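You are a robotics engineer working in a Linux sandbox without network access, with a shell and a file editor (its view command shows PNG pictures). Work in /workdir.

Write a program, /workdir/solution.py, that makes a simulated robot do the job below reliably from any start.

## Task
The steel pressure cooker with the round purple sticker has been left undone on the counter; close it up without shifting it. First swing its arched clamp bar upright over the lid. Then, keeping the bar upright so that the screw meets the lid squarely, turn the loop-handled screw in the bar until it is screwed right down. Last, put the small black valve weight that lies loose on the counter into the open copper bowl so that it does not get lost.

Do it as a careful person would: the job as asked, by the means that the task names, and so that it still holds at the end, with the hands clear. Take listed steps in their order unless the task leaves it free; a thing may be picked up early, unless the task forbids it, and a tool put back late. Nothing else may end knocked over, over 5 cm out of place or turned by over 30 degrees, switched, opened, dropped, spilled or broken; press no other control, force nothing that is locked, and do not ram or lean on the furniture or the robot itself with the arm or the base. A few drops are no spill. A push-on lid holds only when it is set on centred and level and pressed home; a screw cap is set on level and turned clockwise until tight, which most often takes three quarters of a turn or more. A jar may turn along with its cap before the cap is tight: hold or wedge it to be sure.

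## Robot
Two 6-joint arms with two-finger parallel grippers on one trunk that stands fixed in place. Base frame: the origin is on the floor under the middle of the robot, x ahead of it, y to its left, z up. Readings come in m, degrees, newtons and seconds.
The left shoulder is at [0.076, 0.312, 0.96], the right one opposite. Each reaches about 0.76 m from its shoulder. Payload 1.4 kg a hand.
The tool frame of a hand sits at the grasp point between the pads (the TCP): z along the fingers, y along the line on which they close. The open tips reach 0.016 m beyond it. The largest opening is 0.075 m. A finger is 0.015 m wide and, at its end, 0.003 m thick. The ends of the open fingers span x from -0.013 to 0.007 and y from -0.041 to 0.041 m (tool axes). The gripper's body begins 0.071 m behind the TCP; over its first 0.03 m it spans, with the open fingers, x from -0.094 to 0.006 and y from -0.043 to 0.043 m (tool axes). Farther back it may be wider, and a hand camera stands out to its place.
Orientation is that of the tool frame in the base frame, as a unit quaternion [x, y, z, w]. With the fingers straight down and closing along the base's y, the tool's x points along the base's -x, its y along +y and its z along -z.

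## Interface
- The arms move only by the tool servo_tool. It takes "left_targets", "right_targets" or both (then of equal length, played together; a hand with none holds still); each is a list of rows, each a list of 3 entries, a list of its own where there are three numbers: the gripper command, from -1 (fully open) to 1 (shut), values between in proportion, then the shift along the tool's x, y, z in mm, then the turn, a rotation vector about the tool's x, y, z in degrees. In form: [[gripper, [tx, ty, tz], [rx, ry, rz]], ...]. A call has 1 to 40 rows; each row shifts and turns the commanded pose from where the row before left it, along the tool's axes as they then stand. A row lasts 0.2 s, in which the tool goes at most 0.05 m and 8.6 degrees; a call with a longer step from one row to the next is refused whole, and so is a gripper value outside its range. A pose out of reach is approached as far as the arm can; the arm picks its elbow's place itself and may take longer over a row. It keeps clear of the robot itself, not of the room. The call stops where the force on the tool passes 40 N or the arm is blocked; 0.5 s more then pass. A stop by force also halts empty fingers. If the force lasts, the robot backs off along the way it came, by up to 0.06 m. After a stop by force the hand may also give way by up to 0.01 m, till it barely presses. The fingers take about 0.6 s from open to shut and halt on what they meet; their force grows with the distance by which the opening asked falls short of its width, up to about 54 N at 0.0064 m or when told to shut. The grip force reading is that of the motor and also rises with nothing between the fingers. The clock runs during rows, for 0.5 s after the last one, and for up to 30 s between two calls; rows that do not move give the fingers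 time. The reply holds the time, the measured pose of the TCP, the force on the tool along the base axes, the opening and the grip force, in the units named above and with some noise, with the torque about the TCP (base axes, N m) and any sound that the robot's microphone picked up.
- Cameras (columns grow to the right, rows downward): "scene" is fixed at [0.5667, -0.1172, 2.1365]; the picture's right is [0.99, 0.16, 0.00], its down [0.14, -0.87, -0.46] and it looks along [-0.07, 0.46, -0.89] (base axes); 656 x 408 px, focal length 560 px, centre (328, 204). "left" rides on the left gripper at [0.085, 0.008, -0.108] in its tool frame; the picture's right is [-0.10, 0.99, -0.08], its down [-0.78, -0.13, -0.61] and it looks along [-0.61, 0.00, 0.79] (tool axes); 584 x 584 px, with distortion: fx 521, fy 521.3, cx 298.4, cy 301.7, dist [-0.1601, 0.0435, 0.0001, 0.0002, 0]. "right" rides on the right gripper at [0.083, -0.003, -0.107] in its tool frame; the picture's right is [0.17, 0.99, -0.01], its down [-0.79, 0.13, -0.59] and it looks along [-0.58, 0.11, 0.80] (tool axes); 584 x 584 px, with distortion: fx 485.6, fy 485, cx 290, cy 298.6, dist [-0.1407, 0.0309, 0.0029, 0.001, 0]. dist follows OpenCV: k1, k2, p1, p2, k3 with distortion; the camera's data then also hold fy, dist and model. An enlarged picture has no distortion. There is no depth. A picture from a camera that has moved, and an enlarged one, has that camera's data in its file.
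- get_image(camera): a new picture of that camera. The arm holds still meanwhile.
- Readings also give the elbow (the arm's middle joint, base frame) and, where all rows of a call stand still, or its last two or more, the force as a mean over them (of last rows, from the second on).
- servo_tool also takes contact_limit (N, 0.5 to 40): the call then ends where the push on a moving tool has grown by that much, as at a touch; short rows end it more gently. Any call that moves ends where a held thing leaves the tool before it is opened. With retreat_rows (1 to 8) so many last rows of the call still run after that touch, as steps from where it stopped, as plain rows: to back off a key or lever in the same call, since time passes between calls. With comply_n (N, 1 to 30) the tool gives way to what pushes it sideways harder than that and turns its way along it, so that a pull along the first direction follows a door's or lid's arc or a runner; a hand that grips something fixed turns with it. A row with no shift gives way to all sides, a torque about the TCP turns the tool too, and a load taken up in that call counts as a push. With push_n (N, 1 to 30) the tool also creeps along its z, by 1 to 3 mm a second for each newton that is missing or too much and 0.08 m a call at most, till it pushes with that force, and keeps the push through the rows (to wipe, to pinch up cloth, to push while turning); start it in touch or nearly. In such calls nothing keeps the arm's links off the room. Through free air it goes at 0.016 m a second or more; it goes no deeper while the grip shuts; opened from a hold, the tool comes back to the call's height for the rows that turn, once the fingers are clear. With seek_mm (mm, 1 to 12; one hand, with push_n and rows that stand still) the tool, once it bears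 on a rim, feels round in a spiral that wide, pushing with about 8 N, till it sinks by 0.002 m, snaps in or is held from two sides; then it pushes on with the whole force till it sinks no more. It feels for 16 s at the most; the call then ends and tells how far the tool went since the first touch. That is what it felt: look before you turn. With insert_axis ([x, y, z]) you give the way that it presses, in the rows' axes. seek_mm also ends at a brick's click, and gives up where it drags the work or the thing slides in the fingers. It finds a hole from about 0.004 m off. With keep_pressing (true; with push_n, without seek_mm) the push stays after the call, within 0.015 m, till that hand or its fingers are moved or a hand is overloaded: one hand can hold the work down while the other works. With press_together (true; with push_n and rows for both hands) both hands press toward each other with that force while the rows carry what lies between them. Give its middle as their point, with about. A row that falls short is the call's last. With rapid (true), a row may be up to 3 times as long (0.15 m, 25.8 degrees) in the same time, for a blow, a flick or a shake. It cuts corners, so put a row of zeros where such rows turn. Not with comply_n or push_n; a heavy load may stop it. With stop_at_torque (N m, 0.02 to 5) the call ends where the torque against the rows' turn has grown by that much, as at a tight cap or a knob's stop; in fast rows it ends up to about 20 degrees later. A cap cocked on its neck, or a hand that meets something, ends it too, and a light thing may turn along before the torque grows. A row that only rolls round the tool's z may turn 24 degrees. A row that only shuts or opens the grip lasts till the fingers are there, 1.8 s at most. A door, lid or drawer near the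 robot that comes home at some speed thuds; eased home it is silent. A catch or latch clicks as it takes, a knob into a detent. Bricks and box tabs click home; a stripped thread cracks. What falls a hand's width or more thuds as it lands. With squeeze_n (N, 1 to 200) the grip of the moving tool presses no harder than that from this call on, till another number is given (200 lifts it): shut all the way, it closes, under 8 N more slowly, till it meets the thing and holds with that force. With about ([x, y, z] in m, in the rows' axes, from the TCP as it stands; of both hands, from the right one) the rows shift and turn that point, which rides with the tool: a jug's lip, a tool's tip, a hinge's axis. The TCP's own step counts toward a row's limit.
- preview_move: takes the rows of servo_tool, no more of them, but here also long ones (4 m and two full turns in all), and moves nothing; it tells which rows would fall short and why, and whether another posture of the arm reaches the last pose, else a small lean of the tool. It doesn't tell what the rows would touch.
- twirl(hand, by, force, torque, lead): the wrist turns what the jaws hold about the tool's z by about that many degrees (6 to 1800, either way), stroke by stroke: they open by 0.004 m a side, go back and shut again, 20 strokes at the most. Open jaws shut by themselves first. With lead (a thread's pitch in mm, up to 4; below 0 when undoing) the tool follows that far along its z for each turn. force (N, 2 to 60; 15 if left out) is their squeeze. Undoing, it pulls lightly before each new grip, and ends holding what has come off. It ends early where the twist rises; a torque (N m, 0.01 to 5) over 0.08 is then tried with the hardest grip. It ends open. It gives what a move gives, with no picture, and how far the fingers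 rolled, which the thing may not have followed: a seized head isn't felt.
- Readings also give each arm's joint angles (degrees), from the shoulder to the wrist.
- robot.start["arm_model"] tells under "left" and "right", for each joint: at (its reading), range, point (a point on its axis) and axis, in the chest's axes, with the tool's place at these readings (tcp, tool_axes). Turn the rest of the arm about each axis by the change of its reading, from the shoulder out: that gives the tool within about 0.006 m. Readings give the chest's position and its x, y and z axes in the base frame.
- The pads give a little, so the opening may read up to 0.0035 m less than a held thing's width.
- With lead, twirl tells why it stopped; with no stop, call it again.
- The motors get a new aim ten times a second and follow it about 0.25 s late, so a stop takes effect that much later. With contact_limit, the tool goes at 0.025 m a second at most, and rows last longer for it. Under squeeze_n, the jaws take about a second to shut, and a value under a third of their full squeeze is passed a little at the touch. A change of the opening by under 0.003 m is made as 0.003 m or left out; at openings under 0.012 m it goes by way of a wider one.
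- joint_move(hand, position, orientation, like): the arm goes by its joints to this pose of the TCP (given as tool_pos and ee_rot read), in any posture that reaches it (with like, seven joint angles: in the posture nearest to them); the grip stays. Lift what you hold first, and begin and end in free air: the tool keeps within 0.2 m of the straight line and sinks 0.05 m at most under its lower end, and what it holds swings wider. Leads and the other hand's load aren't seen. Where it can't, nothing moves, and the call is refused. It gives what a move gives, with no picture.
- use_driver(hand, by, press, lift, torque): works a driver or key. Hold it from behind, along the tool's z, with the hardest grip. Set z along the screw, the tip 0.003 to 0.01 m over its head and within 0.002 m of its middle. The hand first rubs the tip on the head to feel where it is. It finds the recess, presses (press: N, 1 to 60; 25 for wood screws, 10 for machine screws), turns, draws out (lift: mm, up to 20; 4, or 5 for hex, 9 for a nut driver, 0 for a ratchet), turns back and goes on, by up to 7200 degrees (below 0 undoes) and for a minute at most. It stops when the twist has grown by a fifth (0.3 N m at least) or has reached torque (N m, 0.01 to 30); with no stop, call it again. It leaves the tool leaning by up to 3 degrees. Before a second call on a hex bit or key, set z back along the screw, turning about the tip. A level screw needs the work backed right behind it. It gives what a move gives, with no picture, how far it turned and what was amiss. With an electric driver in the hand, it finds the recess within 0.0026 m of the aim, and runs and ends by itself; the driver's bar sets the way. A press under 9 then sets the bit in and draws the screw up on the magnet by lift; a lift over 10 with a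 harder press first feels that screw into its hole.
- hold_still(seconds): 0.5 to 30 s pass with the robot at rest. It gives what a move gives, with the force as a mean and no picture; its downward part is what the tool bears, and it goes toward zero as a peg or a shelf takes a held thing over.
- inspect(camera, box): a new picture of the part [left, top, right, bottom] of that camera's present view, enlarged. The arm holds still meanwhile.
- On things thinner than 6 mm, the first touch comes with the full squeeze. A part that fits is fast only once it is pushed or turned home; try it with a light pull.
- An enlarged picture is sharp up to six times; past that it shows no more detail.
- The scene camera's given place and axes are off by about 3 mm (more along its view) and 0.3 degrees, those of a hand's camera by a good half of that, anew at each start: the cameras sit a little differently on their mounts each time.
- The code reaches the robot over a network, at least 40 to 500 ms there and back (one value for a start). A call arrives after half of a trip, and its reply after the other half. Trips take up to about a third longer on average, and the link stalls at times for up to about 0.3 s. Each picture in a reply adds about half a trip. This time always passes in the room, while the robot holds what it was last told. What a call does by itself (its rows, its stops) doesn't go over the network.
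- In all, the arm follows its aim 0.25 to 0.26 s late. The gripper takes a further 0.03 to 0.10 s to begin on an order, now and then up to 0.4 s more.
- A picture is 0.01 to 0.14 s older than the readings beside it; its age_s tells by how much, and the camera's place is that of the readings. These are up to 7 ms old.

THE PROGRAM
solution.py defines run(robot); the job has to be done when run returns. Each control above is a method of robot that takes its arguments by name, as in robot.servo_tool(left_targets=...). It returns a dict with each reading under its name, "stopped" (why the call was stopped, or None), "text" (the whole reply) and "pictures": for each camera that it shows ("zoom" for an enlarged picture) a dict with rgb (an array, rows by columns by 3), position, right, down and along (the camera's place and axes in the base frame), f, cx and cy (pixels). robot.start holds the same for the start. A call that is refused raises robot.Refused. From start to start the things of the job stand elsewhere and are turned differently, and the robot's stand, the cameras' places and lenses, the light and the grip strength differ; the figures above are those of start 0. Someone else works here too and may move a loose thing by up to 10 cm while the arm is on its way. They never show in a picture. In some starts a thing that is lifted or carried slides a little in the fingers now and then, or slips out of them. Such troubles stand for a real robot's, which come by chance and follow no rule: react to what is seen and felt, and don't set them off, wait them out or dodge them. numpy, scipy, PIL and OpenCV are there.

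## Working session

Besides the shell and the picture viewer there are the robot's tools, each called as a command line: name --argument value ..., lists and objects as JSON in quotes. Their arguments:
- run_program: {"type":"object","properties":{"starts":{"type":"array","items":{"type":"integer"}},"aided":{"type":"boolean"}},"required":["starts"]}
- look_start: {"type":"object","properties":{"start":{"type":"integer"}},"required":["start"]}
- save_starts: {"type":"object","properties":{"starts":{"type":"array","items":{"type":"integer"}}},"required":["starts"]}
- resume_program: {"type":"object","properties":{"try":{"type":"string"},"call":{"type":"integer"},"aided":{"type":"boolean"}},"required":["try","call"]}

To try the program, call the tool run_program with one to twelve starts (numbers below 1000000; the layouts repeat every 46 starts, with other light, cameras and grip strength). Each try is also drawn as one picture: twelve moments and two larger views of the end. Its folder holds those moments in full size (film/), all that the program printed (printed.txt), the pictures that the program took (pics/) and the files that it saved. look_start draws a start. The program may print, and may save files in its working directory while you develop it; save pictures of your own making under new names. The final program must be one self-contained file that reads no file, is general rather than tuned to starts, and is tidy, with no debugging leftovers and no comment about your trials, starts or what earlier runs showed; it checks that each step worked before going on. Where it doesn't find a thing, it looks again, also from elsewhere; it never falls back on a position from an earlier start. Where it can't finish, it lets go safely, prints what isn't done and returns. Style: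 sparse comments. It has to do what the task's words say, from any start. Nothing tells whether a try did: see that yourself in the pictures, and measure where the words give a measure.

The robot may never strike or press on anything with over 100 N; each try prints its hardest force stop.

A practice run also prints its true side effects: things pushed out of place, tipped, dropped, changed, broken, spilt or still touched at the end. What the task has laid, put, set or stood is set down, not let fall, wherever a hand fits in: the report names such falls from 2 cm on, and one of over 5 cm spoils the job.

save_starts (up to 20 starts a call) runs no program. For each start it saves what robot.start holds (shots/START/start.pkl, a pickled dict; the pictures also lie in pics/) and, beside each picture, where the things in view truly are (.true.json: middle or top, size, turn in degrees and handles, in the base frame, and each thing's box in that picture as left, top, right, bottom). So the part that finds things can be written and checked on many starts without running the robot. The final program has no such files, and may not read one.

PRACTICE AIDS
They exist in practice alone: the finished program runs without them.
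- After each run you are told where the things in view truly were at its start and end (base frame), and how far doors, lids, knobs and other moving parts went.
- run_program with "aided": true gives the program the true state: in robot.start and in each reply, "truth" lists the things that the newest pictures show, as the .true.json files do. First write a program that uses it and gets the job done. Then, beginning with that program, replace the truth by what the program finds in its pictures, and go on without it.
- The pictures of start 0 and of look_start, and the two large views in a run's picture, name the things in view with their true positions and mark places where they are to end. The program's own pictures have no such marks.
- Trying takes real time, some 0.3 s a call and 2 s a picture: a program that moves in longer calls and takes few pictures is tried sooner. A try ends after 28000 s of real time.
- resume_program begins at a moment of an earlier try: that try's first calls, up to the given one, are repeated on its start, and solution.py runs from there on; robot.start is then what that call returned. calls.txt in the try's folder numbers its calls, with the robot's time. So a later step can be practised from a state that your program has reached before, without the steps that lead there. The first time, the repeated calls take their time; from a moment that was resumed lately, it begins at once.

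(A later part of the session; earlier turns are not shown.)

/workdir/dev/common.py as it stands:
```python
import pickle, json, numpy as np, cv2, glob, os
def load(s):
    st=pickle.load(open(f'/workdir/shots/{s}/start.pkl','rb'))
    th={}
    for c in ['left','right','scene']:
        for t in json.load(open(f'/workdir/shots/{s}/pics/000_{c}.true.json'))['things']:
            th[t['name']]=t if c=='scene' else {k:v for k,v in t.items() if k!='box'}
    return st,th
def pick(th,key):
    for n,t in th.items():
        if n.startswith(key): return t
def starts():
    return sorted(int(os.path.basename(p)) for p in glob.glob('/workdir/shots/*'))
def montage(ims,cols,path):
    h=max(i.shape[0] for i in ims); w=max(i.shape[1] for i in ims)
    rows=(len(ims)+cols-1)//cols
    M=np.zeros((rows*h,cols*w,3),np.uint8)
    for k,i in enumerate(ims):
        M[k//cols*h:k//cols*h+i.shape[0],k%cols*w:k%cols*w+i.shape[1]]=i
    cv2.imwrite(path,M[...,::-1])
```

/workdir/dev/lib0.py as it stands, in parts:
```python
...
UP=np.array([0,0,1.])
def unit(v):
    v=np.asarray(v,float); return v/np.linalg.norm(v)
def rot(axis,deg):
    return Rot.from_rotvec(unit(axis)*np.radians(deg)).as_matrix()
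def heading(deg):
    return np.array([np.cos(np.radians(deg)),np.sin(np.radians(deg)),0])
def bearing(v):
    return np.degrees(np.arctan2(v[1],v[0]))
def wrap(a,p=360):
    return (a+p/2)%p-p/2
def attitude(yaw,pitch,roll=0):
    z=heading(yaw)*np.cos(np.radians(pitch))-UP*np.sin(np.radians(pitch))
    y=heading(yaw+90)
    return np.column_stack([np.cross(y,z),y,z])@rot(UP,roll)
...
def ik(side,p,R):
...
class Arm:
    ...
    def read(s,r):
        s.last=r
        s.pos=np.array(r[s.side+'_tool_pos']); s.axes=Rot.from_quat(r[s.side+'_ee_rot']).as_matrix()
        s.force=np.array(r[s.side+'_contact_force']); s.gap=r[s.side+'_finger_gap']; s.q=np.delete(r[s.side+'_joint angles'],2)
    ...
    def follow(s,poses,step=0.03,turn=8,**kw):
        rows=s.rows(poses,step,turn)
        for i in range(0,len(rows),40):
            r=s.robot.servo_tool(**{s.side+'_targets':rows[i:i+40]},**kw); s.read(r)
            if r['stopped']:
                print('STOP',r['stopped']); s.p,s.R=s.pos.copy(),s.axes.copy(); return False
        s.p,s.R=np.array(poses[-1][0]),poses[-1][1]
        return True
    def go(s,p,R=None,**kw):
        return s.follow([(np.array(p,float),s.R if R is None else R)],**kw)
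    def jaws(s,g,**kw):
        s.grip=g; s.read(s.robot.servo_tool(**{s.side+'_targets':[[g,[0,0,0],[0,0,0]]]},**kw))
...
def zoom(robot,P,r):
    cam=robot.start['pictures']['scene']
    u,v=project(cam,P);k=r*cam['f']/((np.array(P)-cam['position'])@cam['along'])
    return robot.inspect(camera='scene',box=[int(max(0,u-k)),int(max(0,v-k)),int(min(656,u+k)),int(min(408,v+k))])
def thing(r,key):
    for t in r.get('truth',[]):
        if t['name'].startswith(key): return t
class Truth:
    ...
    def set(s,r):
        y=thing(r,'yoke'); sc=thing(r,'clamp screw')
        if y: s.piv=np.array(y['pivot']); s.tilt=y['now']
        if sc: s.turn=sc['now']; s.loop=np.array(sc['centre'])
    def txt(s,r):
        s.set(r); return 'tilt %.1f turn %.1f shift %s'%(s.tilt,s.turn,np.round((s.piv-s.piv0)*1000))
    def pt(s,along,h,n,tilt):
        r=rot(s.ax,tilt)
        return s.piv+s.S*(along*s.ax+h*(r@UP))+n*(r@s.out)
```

run_program --starts '[1]' --aided true

```text
start 1: the program ran to its end; ended at 42 s after 32 calls; force stops 0; side effects: none; picture: runs/007_start1/film.png
truly, at the start (base frame, m): yoke of the sixth steel pressure cooker from the l middle [0.536, 0.337, 1.003], turned to 70.0 degrees (shut 0.0, open 70.0); clamp screw of the sixth steel pressure cooker fro middle [0.521, 0.264, 1.03], turned to 1023.1 degrees (shut 0.0, open 1080.0); pressure cooker valve weight middle [0.389, 0.52, 0.892], turned -156.0 degrees; copper weighing bowl middle [0.459, 0.779, 0.907], turned -63.0 degrees; clamp spindle of the sixth steel pressure cooker f middle [0.53, 0.311, 1.013], slid to 0.0138 (shut 0.0, open 0.016); steel pressure cooker middle [0.552, 0.418, 0.951], turned -12.0 degrees; pressure cooker lid middle [0.552, 0.418, 1.039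], turned -12.0 degrees; left stock cupboard door middle [0.315, 0.496, 0.504], turned to 0.0 degrees (shut 0.0, open 108.0)
truly, at the end (base frame, m): yoke of the sixth steel pressure cooker from the l middle [0.532, 0.354, 1.003], turned to 70.0 degrees (shut 0.0, open 70.0); clamp screw of the sixth steel pressure cooker fro middle [0.506, 0.284, 1.03], turned to 1023.1 degrees (shut 0.0, open 1080.0); pressure cooker valve weight middle [0.389, 0.52, 0.892], turned -156.0 degrees; copper weighing bowl middle [0.459, 0.779, 0.907], turned -63.0 degrees; pressure cooker lid middle [0.559, 0.432, 1.039], turned -20.0 degrees; clamp spindle of the sixth steel pressure cooker f middle [0.523, 0.33, 1.013], slid to 0.0138 (shut 0.0, open 0.016); steel pressure cooker middle [0.56, 0.432, 0.951], turned -20.0 degrees; shop scale tare button middle [0.566, 0.851, 0.945], slid to -0.0 (shut 0.0, open 0.002); beeswax bar middle [0.734, 0.692, 0.897], turned -48.0 degrees
truly, parts that move: yoke of the sixth steel pressure cooker from the l turns from 0 (shut) to 70 (open) degrees: 70 at the start, 63.2 to 70 on the way, 70 at the end; clamp screw of the sixth steel pressure cooker fro turns from 0 (shut) to 1080 (open) degrees: 1023.1 at the start, 1023.1 to 1023.1 on the way, 1023.1 at the end; clamp spindle of the sixth steel pressure cooker f slides from 0 (shut) to 16 (open) mm: 13.8 at the start, 13.8 to 13.8 on the way, 13.8 at the end; left stock cupboard door turns from 0 (shut) to 108 (open) degrees: 0 at the start, 0 to 0 on the way, 0 at the end; shop scale tare button slides from 0 (shut) to 2 (open) mm: -0 at the start, -0 to -0 on the way, -0 at the end
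(array([  6.6085, -19.528 , 161.3886, -44.936 , 104.0099, -69.4342]), np.float64(0.3718629359062934)) (array([-27.9838,  -0.3692, 111.3282,   4.2511,  53.4153, -15.6736]), np.float64(0.17596108982589032))
at tilt 70.0 turn 1023.1 shift [0. 0. 0.] [-2. -1. -5.] [-3.3 -0.7  0.8] 0.0379
65 tilt 70.0 turn 1023.1 shift [0. 0. 0.] [-0. -1. -4.] [-3.6 -0.8 -3.5] 0.0379
60 tilt 70.0 turn 1023.1 shift [0. 0. 0.] [-2. -1. -9.] [ 0.  -2.1  0.2] 0.0379
55 tilt 70.0 turn 1023.1 shift [0. 0. 0.] [ -3.  -4. -16.] [-0.2 -1.4 -3.6] 0.0381
50 tilt 70.0 turn 1023.1 shift [0. 0. 0.] [ -5.  -6. -22.] [-0.3 -0.7 -6.2] 0.0381
45 tilt 70.0 turn 1023.1 shift [0. 0. 0.] [ -6.  -9. -29.] [ 0.5 -3.  -6. ] 0.0382
40 tilt 69.9 turn 1023.1 shift [0. 0. 0.] [ -8. -13. -35.] [-1.  -2.2 -5.4] 0.0382
35 tilt 66.6 turn 1023.1 shift [0. 1. 0.] [-10. -14. -35.] [-3.3 -4.2 -4.6] 0.0384
free tilt 69.7 turn 1023.1 shift [0. 1. 0.] [ -7.  -7. -25.] [-0.9 -1.9 -2.1] 0.075
30 tilt 63.2 turn 1023.1 shift [4. 7. 0.] [ -9. -17. -25.] [-5.4 -3.2 -6.3] 0.0372
20 tilt 70.0 turn 1023.1 shift [ 8. 14.  0.] [-2. -1. -1.] [-4.3 -2.7 -1.8] 0.037
10 tilt 70.0 turn 1023.1 shift [ 8. 14.  0.] [-2. -1. -0.] [-5.5 -3.7 -4.1] 0.037
5 tilt 70.0 turn 1023.1 shift [ 8. 14.  0.] [-2. -1. -0.] [-4.4 -3.  -1.6] 0.037
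0 tilt 70.0 turn 1023.1 shift [ 8. 14.  0.] [-2. -1.  0.] [-1.5 -1.5 -0.5] 0.037
-5 tilt 70.0 turn 1023.1 shift [ 8. 14.  0.] [-1. -2.  0.] [-3.1 -4.  -1.1] 0.037
-10 tilt 70.0 turn 1023.1 shift [ 8. 14.  0.] [-2. -2.  1.] [-2.6 -1.9  0. ] 0.037
-13 tilt 70.0 turn 1023.1 shift [ 8. 14.  0.] [-1. -1.  0.] [-5.5 -5.7 -3.5] 0.037
-16 tilt 70.0 turn 1023.1 shift [ 8. 14.  0.] [-2. -2.  1.] [-4.3 -2.5 -1. ] 0.037
-19 tilt 70.0 turn 1023.1 shift [ 8. 14.  0.] [-2. -1.  1.] [-3.4 -3.9 -2.5] 0.037
rel tilt 70.0 turn 1023.1 shift [ 8. 14.  0.] [ 0.  1. -2.] [ 2.5  1.6 -0.5] 0.075
free tilt 70.0 turn 1023.1 shift [ 8. 14.  0.] [2. 2. 0.] [3.1 0.8 0.5] 0.075
tilt 70.0 turn 1023.1 shift [ 8. 14.  0.]
```

View /workdir/runs/007_start1/film.png

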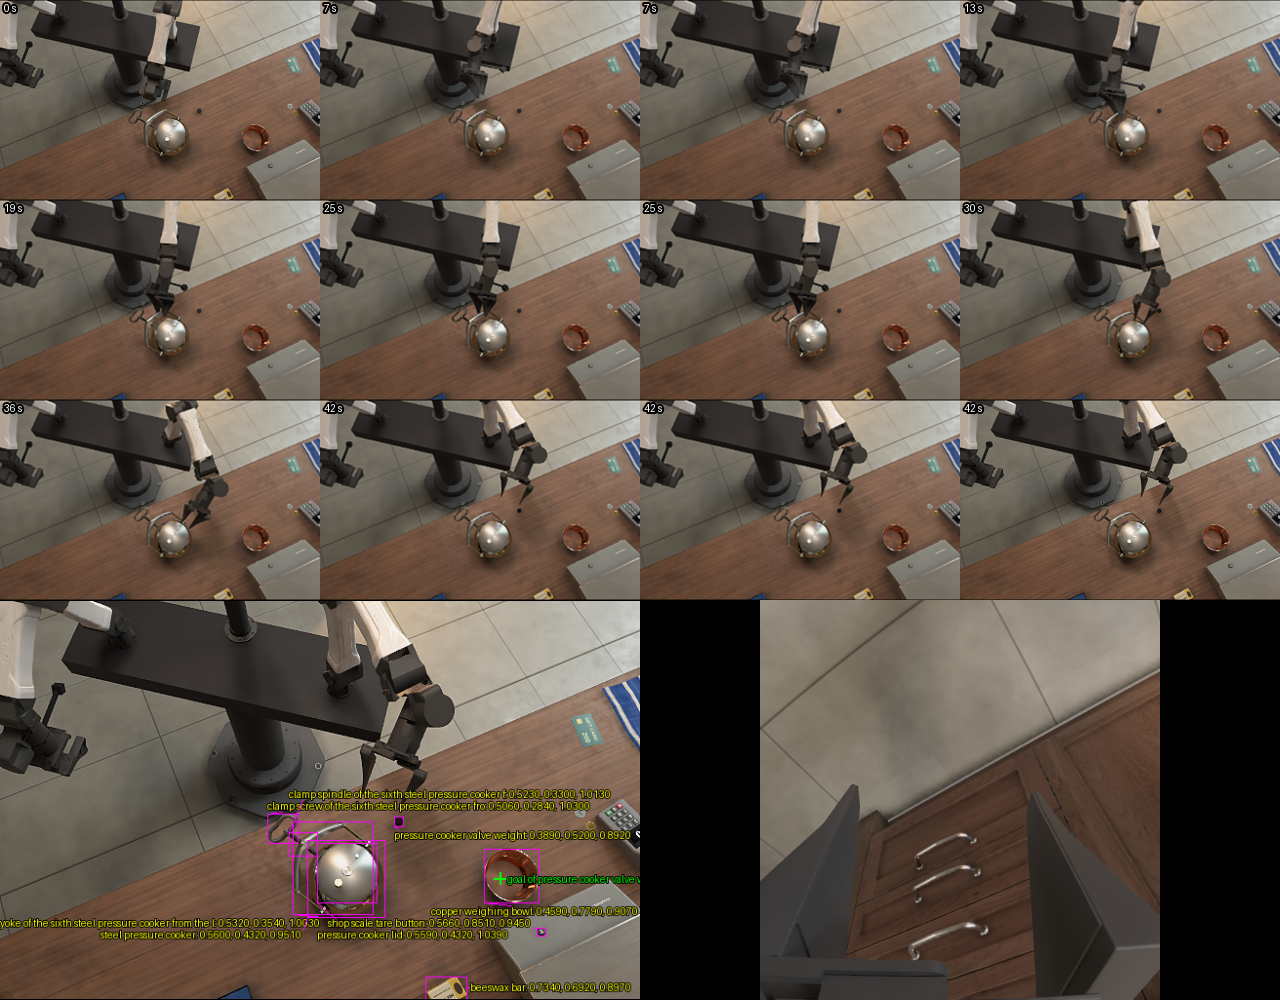

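```bash
cd /workdir/dev; cat > e2.py <<'E'
def run(robot):
    A=Arm(robot,'left'); T=Truth(robot)
    def show(tag): print(tag,T.txt(A.last),np.round((A.pos-A.p)*1000),A.force,A.gap,np.round(A.q-ik('left',A.p,A.R)[0],1),'loop-tcp',np.round((T.loop-A.pos)*1000))
    A.go(A.p+[-0.03,0,0.12]); A.go([0.3,0.3,1.2],attitude(0,30))
    sg=-np.sign(T.ax@(T.piv-[.06,.3,0])); yaw=bearing(-sg*T.ax)
    R0=attitude(yaw,20)
    def pose(t,back=0,n=0): 
        R=rot(T.ax,t)@R0
        return T.pt(-sg*0.005,0.172,n,t)-back*R[:,2],R
    A.go(*pose(70,0.08,-0.015)); A.go(*pose(70,0.02,-0.015),step=0.01); show('at')
    A.jaws(0); A.go(*pose(70,0.02,0),step=0.005);show('half'); A.go(*pose(70),step=0.005); A.jaws(1,squeeze_n=15); show('grip')
    zoom(robot,A.p,0.12)
    for t in (65,60,55,50,45,40,35,30,25,20,15,10,5,0,-3,-6,-9,-12):
        A.go(*pose(t),step=0.005,turn=2); show(t)
        if T.tilt<-5: break
    zoom(robot,A.p,0.12)
    for t in (0,5,10,15,20,25,30):
        A.jaws(1); A.go(*pose(t),step=0.005,turn=2); show(t)
        A.jaws(0); A.read(robot.hold_still(seconds=1.5)); show('free')
    A.jaws(1); A.follow([pose(t) for t in (25,20,15,10,5,0,-3)],step=0.005,turn=2); A.go(*pose(0));A.jaws(0)
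    A.go(*pose(0,0.1)); A.read(robot.hold_still(seconds=2)); show('free')
    print(T.txt(zoom(robot,T.piv+UP*0.1,0.12)))
E
cat lib0.py e2.py > ../solution.py
```

```text
(no output)
```

run_program --starts '[1]' --aided true

```text
start 1: the program ran to its end; ended at 102 s after 63 calls; force stops 0; side effects: none; picture: runs/008_start1/film.png
truly, at the start (base frame, m): yoke of the sixth steel pressure cooker from the l middle [0.536, 0.337, 1.003], turned to 70.0 degrees (shut 0.0, open 70.0); clamp screw of the sixth steel pressure cooker fro middle [0.521, 0.264, 1.03], turned to 1023.1 degrees (shut 0.0, open 1080.0); pressure cooker valve weight middle [0.389, 0.52, 0.892], turned -156.0 degrees; copper weighing bowl middle [0.459, 0.779, 0.907], turned -63.0 degrees; clamp spindle of the sixth steel pressure cooker f middle [0.53, 0.311, 1.013], slid to 0.0138 (shut 0.0, open 0.016); steel pressure cooker middle [0.552, 0.418, 0.951], turned -12.0 degrees; pressure cooker lid middle [0.552, 0.418, 1.039], turned -12.0 degrees; left stock cupboard door middle [0.315, 0.496, 0.504], turned to 0.0 degrees (shut 0.0, open 108.0)
truly, at the end (base frame, m): yoke of the sixth steel pressure cooker from the l middle [0.554, 0.413, 1.061], turned to 0.2 degrees (shut 0.0, open 70.0); clamp screw of the sixth steel pressure cooker fro middle [0.554, 0.413, 1.141], turned to 1068.8 degrees (shut 0.0, open 1080.0); pressure cooker valve weight middle [0.389, 0.52, 0.892], turned -156.0 degrees; copper weighing bowl middle [0.459, 0.779, 0.907], turned -63.0 degrees; clamp spindle of the sixth steel pressure cooker f middle [0.554, 0.413, 1.09], slid to 0.0145 (shut 0.0, open 0.016); pressure cooker lid middle [0.555, 0.414, 1.039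], turned -9.0 degrees; steel pressure cooker middle [0.554, 0.413, 0.951], turned -9.0 degrees
truly, parts that move: yoke of the sixth steel pressure cooker from the l turns from 0 (shut) to 70 (open) degrees: 70 at the start, -0 to 70 on the way, 0.2 at the end; clamp screw of the sixth steel pressure cooker fro turns from 0 (shut) to 1080 (open) degrees: 1023.1 at the start, 1023.1 to 1070.4 on the way, 1068.8 at the end; clamp spindle of the sixth steel pressure cooker f slides from 0 (shut) to 16 (open) mm: 13.8 at the start, 13.8 to 14.5 on the way, 14.5 at the end; left stock cupboard door turns from 0 (shut) to 108 (open) degrees: 0 at the start, 0 to 0 on the way, 0 at the end
1063.6 shift [6. 1. 2.] [-6. -8.  4.] [-8.  -2.9 -2.2] 0.0084 [ 0.3 -1.5  1.   0.6 -0.7 -0.3] loop-tcp [ 3. -2. -3.]
-9 tilt -0.0 turn 1062.9 shift [8. 4. 4.] [ -2. -10.   6.] [-5.7 -5.  -3.8] 0.0084 [ 0.6 -0.8  0.2  0.4 -1.  -0.4] loop-tcp [ 3. -2. -2.]
-12 tilt -0.0 turn 1062.2 shift [10.  7.  5.] [ -1. -11.   7.] [-5.1 -5.6 -3.7] 0.0084 [ 0.7 -0.7  0.1  0.2 -1.4 -0.5] loop-tcp [ 2. -2. -2.]
0 tilt -0.0 turn 1063.1 shift [ 7. -1.  2.] [-3. -5. -1.] [-3.9 -0.1 -0.3] 0.0084 [-0.3  0.1 -0.5  1.4 -2.2  1.2] loop-tcp [ 3.  0. -3.]
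free tilt 1.0 turn 1063.1 shift [ 3. -2.  0.] [-4. -7. -1.] [-1.3 -0.8 -0.9] 0.0374 [-0.3  0.1 -0.5  1.5 -2.5  1.6] loop-tcp [-8. -4. -4.]
5 tilt 4.3 turn 1065.6 shift [ 3. -2.  0.] [6. 0. 2.] [1.6 2.3 1. ] 0.0085 [ 0.   1.  -0.9 -1.2 -0.5  1.1] loop-tcp [-9.  3. -2.]
free tilt 4.3 turn 1065.6 shift [ 3. -2.  0.] [6. 1. 2.] [4.2 1.6 1. ] 0.0375 [-0.1  0.9 -0.8 -1.1 -0.6  0.6] loop-tcp [-9.  3. -2.]
10 tilt 10.8 turn 1064.1 shift [ 3. -2.  0.] [ 4. -2. -3.] [4.7 2.4 3.2] 0.0085 [-0.1  1.2 -1.2  0.6 -1.2  0.9] loop-tcp [-5.  1.  2.]
free tilt 10.8 turn 1064.1 shift [ 3. -2.  0.] [ 4. -4. -3.] [ 0.2 -0.4 -0.3] 0.0375 [-0.   1.2 -1.2  0.7 -1.4  1.1] loop-tcp [-5.  2.  3.]
15 tilt 15.7 turn 1066.4 shift [ 3. -3.  0.] [ 3. -4. -3.] [8.3 2.3 5.2] 0.0083 [ 0.1  0.8 -0.6  0.1 -0.9  1.2] loop-tcp [-4.  1.  2.]
free tilt 20.1 turn 1066.5 shift [ 3. -3.  0.] [ 3. -5. -3.] [1.1 0.  0.8] 0.0372 [ 0.1  0.9 -0.6  0.2 -1.   1.4] loop-tcp [ -7. -11.  -2.]
20 tilt 20.8 turn 1066.5 shift [ 3. -3.  0.] [ 4. -3. -3.] [5.5 1.1 3.6] 0.0085 [-0.2  1.  -0.6 -0.  -1.3  1.1] loop-tcp [-4. -0.  3.]
free tilt 25.5 turn 1066.5 shift [ 3. -3.  0.] [ 4. -3. -4.] [ 0.  -0.8 -0.4] 0.0377 [-0.2  1.1 -0.7 -0.  -1.6  1.2] loop-tcp [ -7. -11.  -2.]
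25 tilt 26.0 turn 1066.9 shift [ 3. -4.  0.] [ 4. -4. -4.] [5.9 0.2 2.2] 0.0085 [-0.   1.1 -0.6  0.1 -1.2  0.9] loop-tcp [-5. -0.  4.]
free tilt 30.5 turn 1066.9 shift [ 3. -4.  0.] [ 4. -5. -5.] [ 0.3 -0.1  0.1] 0.0377 [ 0.1  1.1 -0.6  0.2 -1.3  1. ] loop-tcp [ -6. -10.  -3.]
30 tilt 31.0 turn 1067.2 shift [ 3. -4.  0.] [ 4. -4. -5.] [9.1 0.7 2.8] 0.0085 [-0.1  1.1 -0.9  0.6 -1.5  0.8] loop-tcp [-4.  1.  3.]
free tilt 36.0 turn 1067.2 shift [ 3. -4.  0.] [ 4. -5. -6.] [-0.7  0.4 -0.8] 0.0377 [-0.2  1.1 -0.8  0.7 -1.9  0.7] loop-tcp [ -6. -10.  -3.]
free tilt 0.2 turn 1068.8 shift [ 2. -5.  0.] [ 3.  3. -1.] [3.1 0.5 2. ] 0.0375 [-0.2  0.3  0.2 -0.9  0.2  0.4] loop-tcp [ 84. -22. -33.]
tilt 0.2 turn 1068.8 shift [ 2. -5.  0.]
```

```bash
cd /workdir; head -24 runs/008_start1/printed.txt | sed 's/\. / /g; s/  */ /g'
```

```text
at tilt 70.0 turn 1023.1 shift [0 0 0.] [-5 0 -4.] [-4.2 -0.1 -0.4] 0.075 [ 0.2 -0.7 1 0.6 0.2 0.4] loop-tcp [ 19 -1 -13.]
half tilt 70.0 turn 1023.1 shift [0 0 0.] [2 1 5.] [0.5 0.6 2.5] 0.0379 [-0.3 -0.5 -0.6 0.9 -0.4 0.3] loop-tcp [13 3 -8.]
grip tilt 70.0 turn 1070.4 shift [0 0 0.] [-2 -2 -4.] [-1.7 1.3 -0.1] 0.0084 [ 0.2 -0.3 0.5 0.7 -0.5 0.1] loop-tcp [3 2 4.]
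65 tilt 69.4 turn 1068.7 shift [1 0 0.] [ -3 -7 -15.] [-1.4 -2.7 -3.9] 0.0084 [ 0.7 0.8 1.2 0.2 -0.6 -0.6] loop-tcp [4 2 4.]
60 tilt 64.7 turn 1068.1 shift [1 0 0.] [ -2 -8 -15.] [-2.8 -2.2 -4 ] 0.0084 [ 0.9 0.8 0.8 0.9 -0.4 -0.5] loop-tcp [3 1 3.]
55 tilt 59.8 turn 1067.8 shift [1 0 0.] [ -1 -9 -14.] [-1.5 -2 -0.6] 0.0084 [ 1 0.9 0.9 0.2 -0.5 -0.5] loop-tcp [3 1 2.]
50 tilt 54.3 turn 1067.5 shift [2 0 0.] [ -0 -9 -12.] [ 2.4 -3.7 -2.1] 0.0084 [ 0.9 0.7 0.7 0.1 -0.7 -0.3] loop-tcp [4 1 2.]
45 tilt 49.1 turn 1066.7 shift [2 0 0.] [ 0 -10 -10.] [-2.3 -2.3 -2 ] 0.0084 [ 0.9 0.6 0.5 0.4 -1 -0.4] loop-tcp [4 1 2.]
40 tilt 43.8 turn 1066.5 shift [2 0 0.] [ 0 -10 -9.] [-1.3 -2.1 -1.6] 0.0084 [ 0.8 0.4 0.8 -0.3 -0.8 -0.2] loop-tcp [3 0 1.]
35 tilt 37.7 turn 1066.2 shift [2 0 0.] [-0 -7 -5.] [ 1.1 -3 -0.6] 0.0084 [ 0.4 0 0.5 0.2 -1.3 -0.1] loop-tcp [4 0 1.]
30 tilt 32.6 turn 1066.0 shift [2 0 0.] [-1 -7 -4.] [-5.5 -1.6 -5.7] 0.0084 [ 0.5 -0.2 0.5 0.3 -1 -0.2] loop-tcp [3 0 0.]
25 tilt 27.5 turn 1065.9 shift [2 0 0.] [-2 -6 -3.] [-9 -3.4 -4.9] 0.0084 [ 0.5 -0.3 0.4 0.5 -1 -0.2] loop-tcp [ 4 -0 0.]
20 tilt 22.2 turn 1065.6 shift [ 3 -1 0.] [-3 -6 -2.] [-7.7 -2 -5.8] 0.0084 [ 0.3 -0.5 0.3 0.8 -1 -0.1] loop-tcp [ 3 -1 -1.]
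15 tilt 17.5 turn 1065.1 shift [ 3 -1 0.] [-5 -6 -1.] [-5.8 -2.3 -1.6] 0.0084 [ 0.4 -1 1 0.4 -0.5 -0.1] loop-tcp [ 4 -0 -1.]
10 tilt 12.1 turn 1064.7 shift [ 3 -1 0.] [-4 -5 0.] [-7.4 -2.9 -4.7] 0.0084 [ 0.3 -0.7 0.4 0.9 -0.4 0.3] loop-tcp [ 3 -0 -1.]
5 tilt 7.1 turn 1064.1 shift [ 4 -2 0.] [-6 -5 1.] [-5.5 -3.2 -1 ] 0.0084 [ 0.1 -1.1 0.6 0.9 -0.8 0.1] loop-tcp [ 3 -1 -1.]
0 tilt 2.2 turn 1064.0 shift [ 4 -2 1.] [-6 -4 3.] [-7.7 -3.1 -2.8] 0.0084 [-0.1 -1 0.5 0.9 -0.9 0.2] loop-tcp [ 3 -1 -2.]
-3 tilt -0.0 turn 1063.8 shift [ 5 -1 1.] [-4 -5 3.] [-7.5 -4.4 -4.2] 0.0084 [ 0.1 -0.5 -0.3 1.4 -0.8 -0.2] loop-tcp [ 4 -1 -2.]
-6 tilt -0.0 turn 1063.6 shift [6 1 2.] [-6 -8 4.] [-8 -2.9 -2.2] 0.0084 [ 0.3 -1.5 1 0.6 -0.7 -0.3] loop-tcp [ 3 -2 -3.]
-9 tilt -0.0 turn 1062.9 shift [8 4 4.] [ -2 -10 6.] [-5.7 -5 -3.8] 0.0084 [ 0.6 -0.8 0.2 0.4 -1 -0.4] loop-tcp [ 3 -2 -2.]
-12 tilt -0.0 turn 1062.2 shift [10 7 5.] [ -1 -11 7.] [-5.1 -5.6 -3.7] 0.0084 [ 0.7 -0.7 0.1 0.2 -1.4 -0.5] loop-tcp [ 2 -2 -2.]
0 tilt -0.0 turn 1063.1 shift [ 7 -1 2.] [-3 -5 -1.] [-3.9 -0.1 -0.3] 0.0084 [-0.3 0.1 -0.5 1.4 -2.2 1.2] loop-tcp [ 3 0 -3.]
free tilt 1.0 turn 1063.1 shift [ 3 -2 0.] [-4 -7 -1.] [-1.3 -0.8 -0.9] 0.0374 [-0.3 0.1 -0.5 1.5 -2.5 1.6] loop-tcp [-8 -4 -4.]
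5 tilt 4.3 turn 1065.6 shift [ 3 -2 0.] [6 0 2.] [1.6 2.3 1 ] 0.0085 [ 0 1 -0.9 -1.2 -0.5 1.1] loop-tcp [-9 3 -2.]
```

```bash
cd /workdir
cd dev; cat > e3.py <<'E'
def run(robot):
    A=Arm(robot,'left')
    r=robot.get_image(camera='scene'); robot.start=r
    T=Truth(robot); y=thing(r,'yoke'); T.ax=unit(y['axis']); T.out=np.cross(T.ax,UP)
    def show(tag): print(tag,T.txt(A.last),np.round((A.pos-A.p)*1000),'tcp',np.round(np.array([T.ax,T.out,UP])@(A.pos-C)*1000))
    C=T.loop.copy()
    R=attitude(bearing(T.ax),15)
    A.jaws(1)
    def at(a,n,h): return C+a*T.ax+n*T.out+h*UP-0.016*R[:,2]
    A.go(at(-0.08,-0.02,0),R); A.go(at(-0.025,-0.02,0),step=0.01); show('in')
    for n in (-0.01,0,0.01,0.02):
        A.go(at(-0.025,n,0),step=0.004); show(n)
    A.go(at(-0.07,0.02,0),step=0.01); A.go(at(-0.07,0.06,0),step=0.01);A.go(at(-0.015,0.06,0),step=0.01); show('other')
    for n in (0.04,0.03,0.02,0.01,0,-0.01,-0.02,-0.03,-0.04):
        A.go(at(-0.015,n,0),step=0.004); show(n)
    zoom(robot,C,0.07); robot.get_image(camera='left')
    A.go(at(-0.08,-0.04,0),step=0.01);A.jaws(-1); A.go(at(-0.08,0,0.03),attitude(bearing(T.ax),35)); robot.get_image(camera='left')
E
cat lib0.py e3.py > ../solution.py
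```

```text
(no output)
```

resume_program --try "008_start1" --call 63 --aided true

```text
start 1: the program ran to its end; ended at 134 s after 26 calls; force stops 0; side effects: none; picture: runs/009_start1/film.png
truly, at the start (base frame, m): yoke of the sixth steel pressure cooker from the l middle [0.536, 0.337, 1.003], turned to 70.0 degrees (shut 0.0, open 70.0); clamp screw of the sixth steel pressure cooker fro middle [0.521, 0.264, 1.03], turned to 1023.1 degrees (shut 0.0, open 1080.0); pressure cooker valve weight middle [0.389, 0.52, 0.892], turned -156.0 degrees; copper weighing bowl middle [0.459, 0.779, 0.907], turned -63.0 degrees; clamp spindle of the sixth steel pressure cooker f middle [0.53, 0.311, 1.013], slid to 0.0138 (shut 0.0, open 0.016); steel pressure cooker middle [0.552, 0.418, 0.951], turned -12.0 degrees; pressure cooker lid middle [0.552, 0.418, 1.039], turned -12.0 degrees; left stock cupboard door middle [0.315, 0.496, 0.504], turned to 0.0 degrees (shut 0.0, open 108.0)
truly, at the end (base frame, m): yoke of the sixth steel pressure cooker from the l middle [0.554, 0.413, 1.061], turned to 0.0 degrees (shut 0.0, open 70.0); clamp screw of the sixth steel pressure cooker fro middle [0.554, 0.414, 1.14], turned to 1008.6 degrees (shut 0.0, open 1080.0); pressure cooker valve weight middle [0.389, 0.52, 0.892], turned -156.0 degrees; copper weighing bowl middle [0.459, 0.779, 0.907], turned -63.0 degrees; clamp spindle of the sixth steel pressure cooker f middle [0.554, 0.413, 1.089], slid to 0.0136 (shut 0.0, open 0.016); pressure cooker lid middle [0.555, 0.414, 1.039], turned -9.0 degrees; steel pressure cooker middle [0.554, 0.413, 0.951], turned -9.0 degrees
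truly, parts that move: yoke of the sixth steel pressure cooker from the l turns from 0 (shut) to 70 (open) degrees: 70 at the start, -0 to 70 on the way, 0 at the end; clamp screw of the sixth steel pressure cooker fro turns from 0 (shut) to 1080 (open) degrees: 1023.1 at the start, 1008.6 to 1078.9 on the way, 1008.6 at the end; clamp spindle of the sixth steel pressure cooker f slides from 0 (shut) to 16 (open) mm: 13.8 at the start, 13.6 to 14.6 on the way, 13.6 at the end; left stock cupboard door turns from 0 (shut) to 108 (open) degrees: 0 at the start, 0 to 0 on the way, 0 at the end; shop scale tare button slides from 0 (shut) to 2 (open) mm: -0 at the start, -0 to -0 on the way, -0 at the end
solution.py:5: RuntimeWarning: invalid value encountered in divide
  v=np.asarray(v,float); return v/np.linalg.norm(v)
in tilt 0.2 turn 1068.8 shift [0. 0. 0.] [-6. -3. -3.] tcp [-46. -16.   2.]
-0.01 tilt 0.2 turn 1068.8 shift [0. 0. 0.] [-1. -1. -3.] tcp [-41.  -9.   1.]
0 tilt 0.2 turn 1073.2 shift [0. 0. 0.] [-1.  4. -3.] tcp [-42.  -4.   2.]
0.01 tilt 3.2 turn 1077.3 shift [0. 0. 0.] [-1.  2. -1.] tcp [-41.   8.   3.]
0.02 tilt 6.9 turn 1077.3 shift [0. 0. 0.] [-1.  2. -2.] tcp [-41.  19.   3.]
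other tilt 7.4 turn 1078.9 shift [0. 0. 0.] [-5. -2. -3.] tcp [-35.  62.   1.]
0.04 tilt 7.4 turn 1078.9 shift [0. 0. 0.] [-4. -4. -1.] tcp [-34.  44.   3.]
0.03 tilt 7.4 turn 1078.9 shift [0. 0. 0.] [-4. -5.  0.] tcp [-34.  35.   4.]
0.02 tilt 4.7 turn 1078.9 shift [0. 0. 0.] [-3. -6.  1.] tcp [-33.  26.   5.]
0.01 tilt 1.4 turn 1078.9 shift [0. 0. 0.] [-3. -6.  2.] tcp [-33.  17.   6.]
0 tilt -0.0 turn 1075.1 shift [0. 0. 0.] [-4. -9.  2.] tcp [-33.   9.   6.]
-0.01 tilt -0.0 turn 1060.5 shift [0. 0. 0.] [ -3. -10.   2.] tcp [-32.   1.   6.]
-0.02 tilt -0.0 turn 1044.9 shift [0. 0. 0.] [ -4. -14.   1.] tcp [-32.  -5.   5.]
-0.03 tilt -0.0 turn 1018.3 shift [0. 0. 0.] [ -4. -11.   1.] tcp [-32. -18.   5.]
-0.04 tilt 0.0 turn 1008.6 shift [0. 0. 0.] [-2. -8.  2.] tcp [-32. -32.   6.]
```

```bash
cd /workdir/dev
cat > e3.py <<'E'
def run(robot):
    A=Arm(robot,'left')
    r=robot.get_image(camera='scene'); robot.start=r
    T=Truth(robot); y=thing(r,'yoke'); T.ax=unit(y['axis']); T.out=np.cross(T.ax,UP)
    H=bearing(-T.out)-45; e=heading(H); l=heading(H+90)
    A.jaws(1); A.go(T.loop-e*0.09,attitude(H,0))
    for roll,grip,rho,pitch in ((0,1,0.028,0),(45,1,0.028,0),(45,0.84,0.028,0),(-45,0.84,0.032,0),(90,0.84,0.032,0)):
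        C=T.piv+UP*(T.loop[2]-T.piv[2]); R=attitude(H,pitch,roll); A.jaws(grip)
        def at(x,y): return C+x*e+y*l-0.016*R[:,2]
        A.go(at(-0.07,0),R); A.go(at(-0.06,-0.058)); A.go(at(-0.014,-0.058),step=0.01)
        log=[]
        def rec():
            T.set(A.last); log.append('%d/%d/%d/%d'%(wrap(1070-T.turn-45+90-45,180)-45,T.tilt,np.linalg.norm(T.piv-T.piv0)*1000,(A.pos-C)[2]*1000))
        rec()
        A.go(at(-0.015,-0.04),step=0.005)
        for f in range(-20,141,20):
            A.go(at(-rho*np.cos(np.radians(f)),rho*np.sin(np.radians(f))),step=0.005); rec()
            if f==100: robot.get_image(camera='left')
        zoom(robot,C,0.07)
        A.follow([(at(0,0.042),R),(at(-0.06,0.045),R)],step=0.008); rec()
        print(roll,A.gap,rho,T.turn,' '.join(log))
E
cat lib0.py e3.py > ../solution.py
```

```text
(no output)
```

resume_program --try "009_start1" --call 89 --aided true

```text
start 1: the program ran to its end; ended at 247 s after 88 calls; force stops 0; side effects: none; picture: runs/010_start1/film.png
truly, at the start (base frame, m): yoke of the sixth steel pressure cooker from the l middle [0.536, 0.337, 1.003], turned to 70.0 degrees (shut 0.0, open 70.0); clamp screw of the sixth steel pressure cooker fro middle [0.521, 0.264, 1.03], turned to 1023.1 degrees (shut 0.0, open 1080.0); pressure cooker valve weight middle [0.389, 0.52, 0.892], turned -156.0 degrees; copper weighing bowl middle [0.459, 0.779, 0.907], turned -63.0 degrees; clamp spindle of the sixth steel pressure cooker f middle [0.53, 0.311, 1.013], slid to 0.0138 (shut 0.0, open 0.016); steel pressure cooker middle [0.552, 0.418, 0.951], turned -12.0 degrees; pressure cooker lid middle [0.552, 0.418, 1.039], turned -12.0 degrees; left stock cupboard door middle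 [0.315, 0.496, 0.504], turned to 0.0 degrees (shut 0.0, open 108.0)
truly, at the end (base frame, m): yoke of the sixth steel pressure cooker from the l middle [0.554, 0.414, 1.061], turned to 0.0 degrees (shut 0.0, open 70.0); clamp screw of the sixth steel pressure cooker fro middle [0.554, 0.414, 1.13], turned to 261.1 degrees (shut 0.0, open 1080.0); pressure cooker valve weight middle [0.389, 0.52, 0.892], turned -156.0 degrees; copper weighing bowl middle [0.459, 0.779, 0.907], turned -63.0 degrees; clamp spindle of the sixth steel pressure cooker f middle [0.554, 0.414, 1.079], slid to 0.0035 (shut 0.0, open 0.016); pressure cooker lid middle [0.555, 0.414, 1.039], turned -9.0 degrees; steel pressure cooker middle [0.554, 0.414, 0.951], turned -9.0 degrees
truly, parts that move: yoke of the sixth steel pressure cooker from the l turns from 0 (shut) to 70 (open) degrees: 70 at the start, -0 to 70 on the way, 0 at the end; clamp screw of the sixth steel pressure cooker fro turns from 0 (shut) to 1080 (open) degrees: 1023.1 at the start, 261.1 to 1078.9 on the way, 261.1 at the end; clamp spindle of the sixth steel pressure cooker f slides from 0 (shut) to 16 (open) mm: 13.8 at the start, 3.5 to 14.6 on the way, 3.5 at the end; left stock cupboard door turns from 0 (shut) to 108 (open) degrees: 0 at the start, 0 to 0 on the way, 0 at the end; shop scale tare button slides from 0 (shut) to 2 (open) mm: -0 at the start, -0 to -0 on the way, -0 at the end; counter kettle bail turns from 0 (shut) to 70 (open) degrees: 0 at the start, 0 to 0 on the way, 0 at the end
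0 0.0 0.028 984.3 16/0/0/-6 16/0/0/-5 16/0/0/-2 16/0/0/-1 16/0/0/-1 16/0/0/-1 16/0/0/-4 16/0/0/-5 18/0/0/-4 40/0/0/-4 40/0/0/0
45 0.0 0.028 796.8 40/0/0/-1 -109/0/0/-10 -90/0/0/-10 -66/0/0/-7 -52/0/0/-3 -36/0/0/-4 -20/0/0/-5 -1/0/0/-5 21/0/0/-5 -131/0/0/-6 -131/0/0/0
45 0.006 0.028 623.3 -131/0/0/-4 -98/0/0/-5 -81/0/0/-5 -66/0/0/-6 -49/0/0/-6 -31/0/0/-7 -15/0/0/-5 -1/0/0/-5 18/0/0/-6 41/0/0/-7 41/0/0/-1
-45 0.006 0.032 440.3 41/0/0/-6 -90/0/0/-4 -76/0/0/-3 -60/0/0/-2 -43/0/1/-1 -31/0/1/-1 -15/0/1/-3 2/0/1/-4 24/0/1/-5 44/0/1/-6 44/0/1/1
90 0.006 0.032 261.1 44/0/1/-1 -99/0/1/-7 -81/0/1/-4 -64/0/1/-5 -46/0/1/-6 -29/0/1/-6 -15/0/1/-5 0/0/1/-3 22/0/1/-3 43/0/1/-2 43/0/1/0
```

```bash
cd /workdir/dev; sed -i 's/for roll,grip,rho,pitch in .*/for roll,grip,rho,pitch in ((-60,0.84,0.032,0),(60,0.84,0.032,0)):/; s/wrap(1070-T.turn-45+90-45,180)-45/T.turn/; s/if f==100: robot.get_image(camera=.left.)/if roll>0: print(f,np.round((A.pos-A.p)*1000),A.force,T.txt(A.last))\n            if T.turn<15 and f>=100: break/; s/        A.follow(\[(at(0,0.042),R),(at(-0.06,0.045),R)\],step=0.008); rec()/        A.follow([(at(0,0.042),R),(at(-0.06,0.045),R)],step=0.008); rec(); A.go(at(-0.07,0)); robot.get_image(camera="left")/' e3.py; cat lib0.py e3.py > ../solution.py
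```

```text
(no output)
```

resume_program --try "010_start1" --call 177 --aided true

```text
start 1: the program ran to its end; ended at 296 s after 37 calls; force stops 0; side effects: none; picture: runs/011_start1/film.png
truly, at the start (base frame, m): yoke of the sixth steel pressure cooker from the l middle [0.536, 0.337, 1.003], turned to 70.0 degrees (shut 0.0, open 70.0); clamp screw of the sixth steel pressure cooker fro middle [0.521, 0.264, 1.03], turned to 1023.1 degrees (shut 0.0, open 1080.0); pressure cooker valve weight middle [0.389, 0.52, 0.892], turned -156.0 degrees; copper weighing bowl middle [0.459, 0.779, 0.907], turned -63.0 degrees; clamp spindle of the sixth steel pressure cooker f middle [0.53, 0.311, 1.013], slid to 0.0138 (shut 0.0, open 0.016); steel pressure cooker middle [0.552, 0.418, 0.951], turned -12.0 degrees; pressure cooker lid middle [0.552, 0.418, 1.039], turned -12.0 degrees; left stock cupboard door middle [0.315, 0.496, 0.504], turned to 0.0 degrees (shut 0.0, open 108.0)
truly, at the end (base frame, m): yoke of the sixth steel pressure cooker from the l middle [0.548, 0.436, 1.061], turned to 0.0 degrees (shut 0.0, open 70.0); clamp screw of the sixth steel pressure cooker fro middle [0.548, 0.436, 1.126], turned to 0.0 degrees (shut 0.0, open 1080.0); pressure cooker valve weight middle [0.389, 0.52, 0.892], turned -156.0 degrees; copper weighing bowl middle [0.459, 0.779, 0.907], turned -63.0 degrees; clamp spindle of the sixth steel pressure cooker f middle [0.548, 0.436, 1.075], slid to -0.0 (shut 0.0, open 0.016); pressure cooker lid middle [0.549, 0.435, 1.039], turned -35.0 degrees; steel pressure cooker middle [0.548, 0.436, 0.951], turned -35.0 degrees
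truly, parts that move: yoke of the sixth steel pressure cooker from the l turns from 0 (shut) to 70 (open) degrees: 70 at the start, 0 to 70 on the way, 0 at the end; clamp screw of the sixth steel pressure cooker fro turns from 0 (shut) to 1080 (open) degrees: 1023.1 at the start, -0 to 1023.1 on the way, 0 at the end; clamp spindle of the sixth steel pressure cooker f slides from 0 (shut) to 16 (open) mm: 13.8 at the start, -0 to 13.8 on the way, -0 at the end; left stock cupboard door turns from 0 (shut) to 108 (open) degrees: 0 at the start, 0 to 0 on the way, 0 at the end; counter kettle bail turns from 0 (shut) to 70 (open) degrees: 0 at the start, 0 to 0 on the way, 0 at the end
solution.py:5: RuntimeWarning: invalid value encountered in divide
  v=np.asarray(v,float); return v/np.linalg.norm(v)
-60 0.006 0.032 88.9 261/0/0/-6 215/0/0/-5 200/0/0/-3 186/0/0/0 173/0/0/0 161/0/0/0 144/0/0/-1 128/0/0/-3 107/0/0/-4 88/0/0/-6 88/0/0/2
-20 [ 2. -7. -0.] [ 3.9 -1.6  1.3] tilt -0.0 turn 48.7 shift [0. 0. 0.]
0 [ 2. -6. -1.] [ 4.  -2.   1.7] tilt -0.0 turn 30.3 shift [0. 0. 0.]
20 [ 2. -5. -2.] [ 4.7 -2.   0.4] tilt -0.0 turn 13.4 shift [0. 0. 0.]
40 [ 2. -7. -2.] [ 5.4 -3.3  0.3] tilt -0.0 turn -0.0 shift [0. 0. 0.]
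60 [-2. -5. -2.] [ 0.1 -2.2 -0.2] tilt -0.0 turn -0.0 shift [-3.  7.  0.]
80 [-8. -2. -1.] [-5.6 -2.3 -0.8] tilt -0.0 turn -0.0 shift [-5. 15.  0.]
100 [-10.  -0.   1.] [-5.8 -1.6 -0.4] tilt -0.0 turn -0.0 shift [-4. 19.  1.]
60 0.006 0.032 0.0 88/0/0/0 48/0/0/0 30/0/0/0 13/0/0/-1 0/0/0/-1 0/0/7/-1 0/0/15/-1 0/0/19/1 0/0/22/0
```

```bash
cd /workdir/dev
ls ../runs/011_start1/pics ../runs/009_start1/pics | tr '\n' ' '; python3 -c "
from common import *
f=sorted(glob.glob('../runs/011_start1/pics/*left.png'))[-2:]+sorted(glob.glob('../runs/009_start1/pics/*left.png'))[-1:]+sorted(glob.glob('../runs/011_start1/pics/*zoom.png'))[-2:]+sorted(glob.glob('../runs/009_start1/pics/*zoom.png'))[-1:]
montage([cv2.resize(cv2.imread(x)[...,::-1],None,fx=.8,fy=.8,interpolation=cv2.INTER_AREA) for x in f],3,'/workdir/tmp/a.png')
"
```

```text
../runs/009_start1/pics: 081_zoom.json 081_zoom.png 082_scene.json 082_scene.png 106_zoom.json 106_zoom.png 107_left.json 107_left.png 111_left.json 111_left.png  ../runs/011_start1/pics: 215_scene.json 215_scene.png 233_zoom.json 233_zoom.png 237_left.json 237_left.png 251_zoom.json 251_zoom.png 254_left.json 254_left.png 
```

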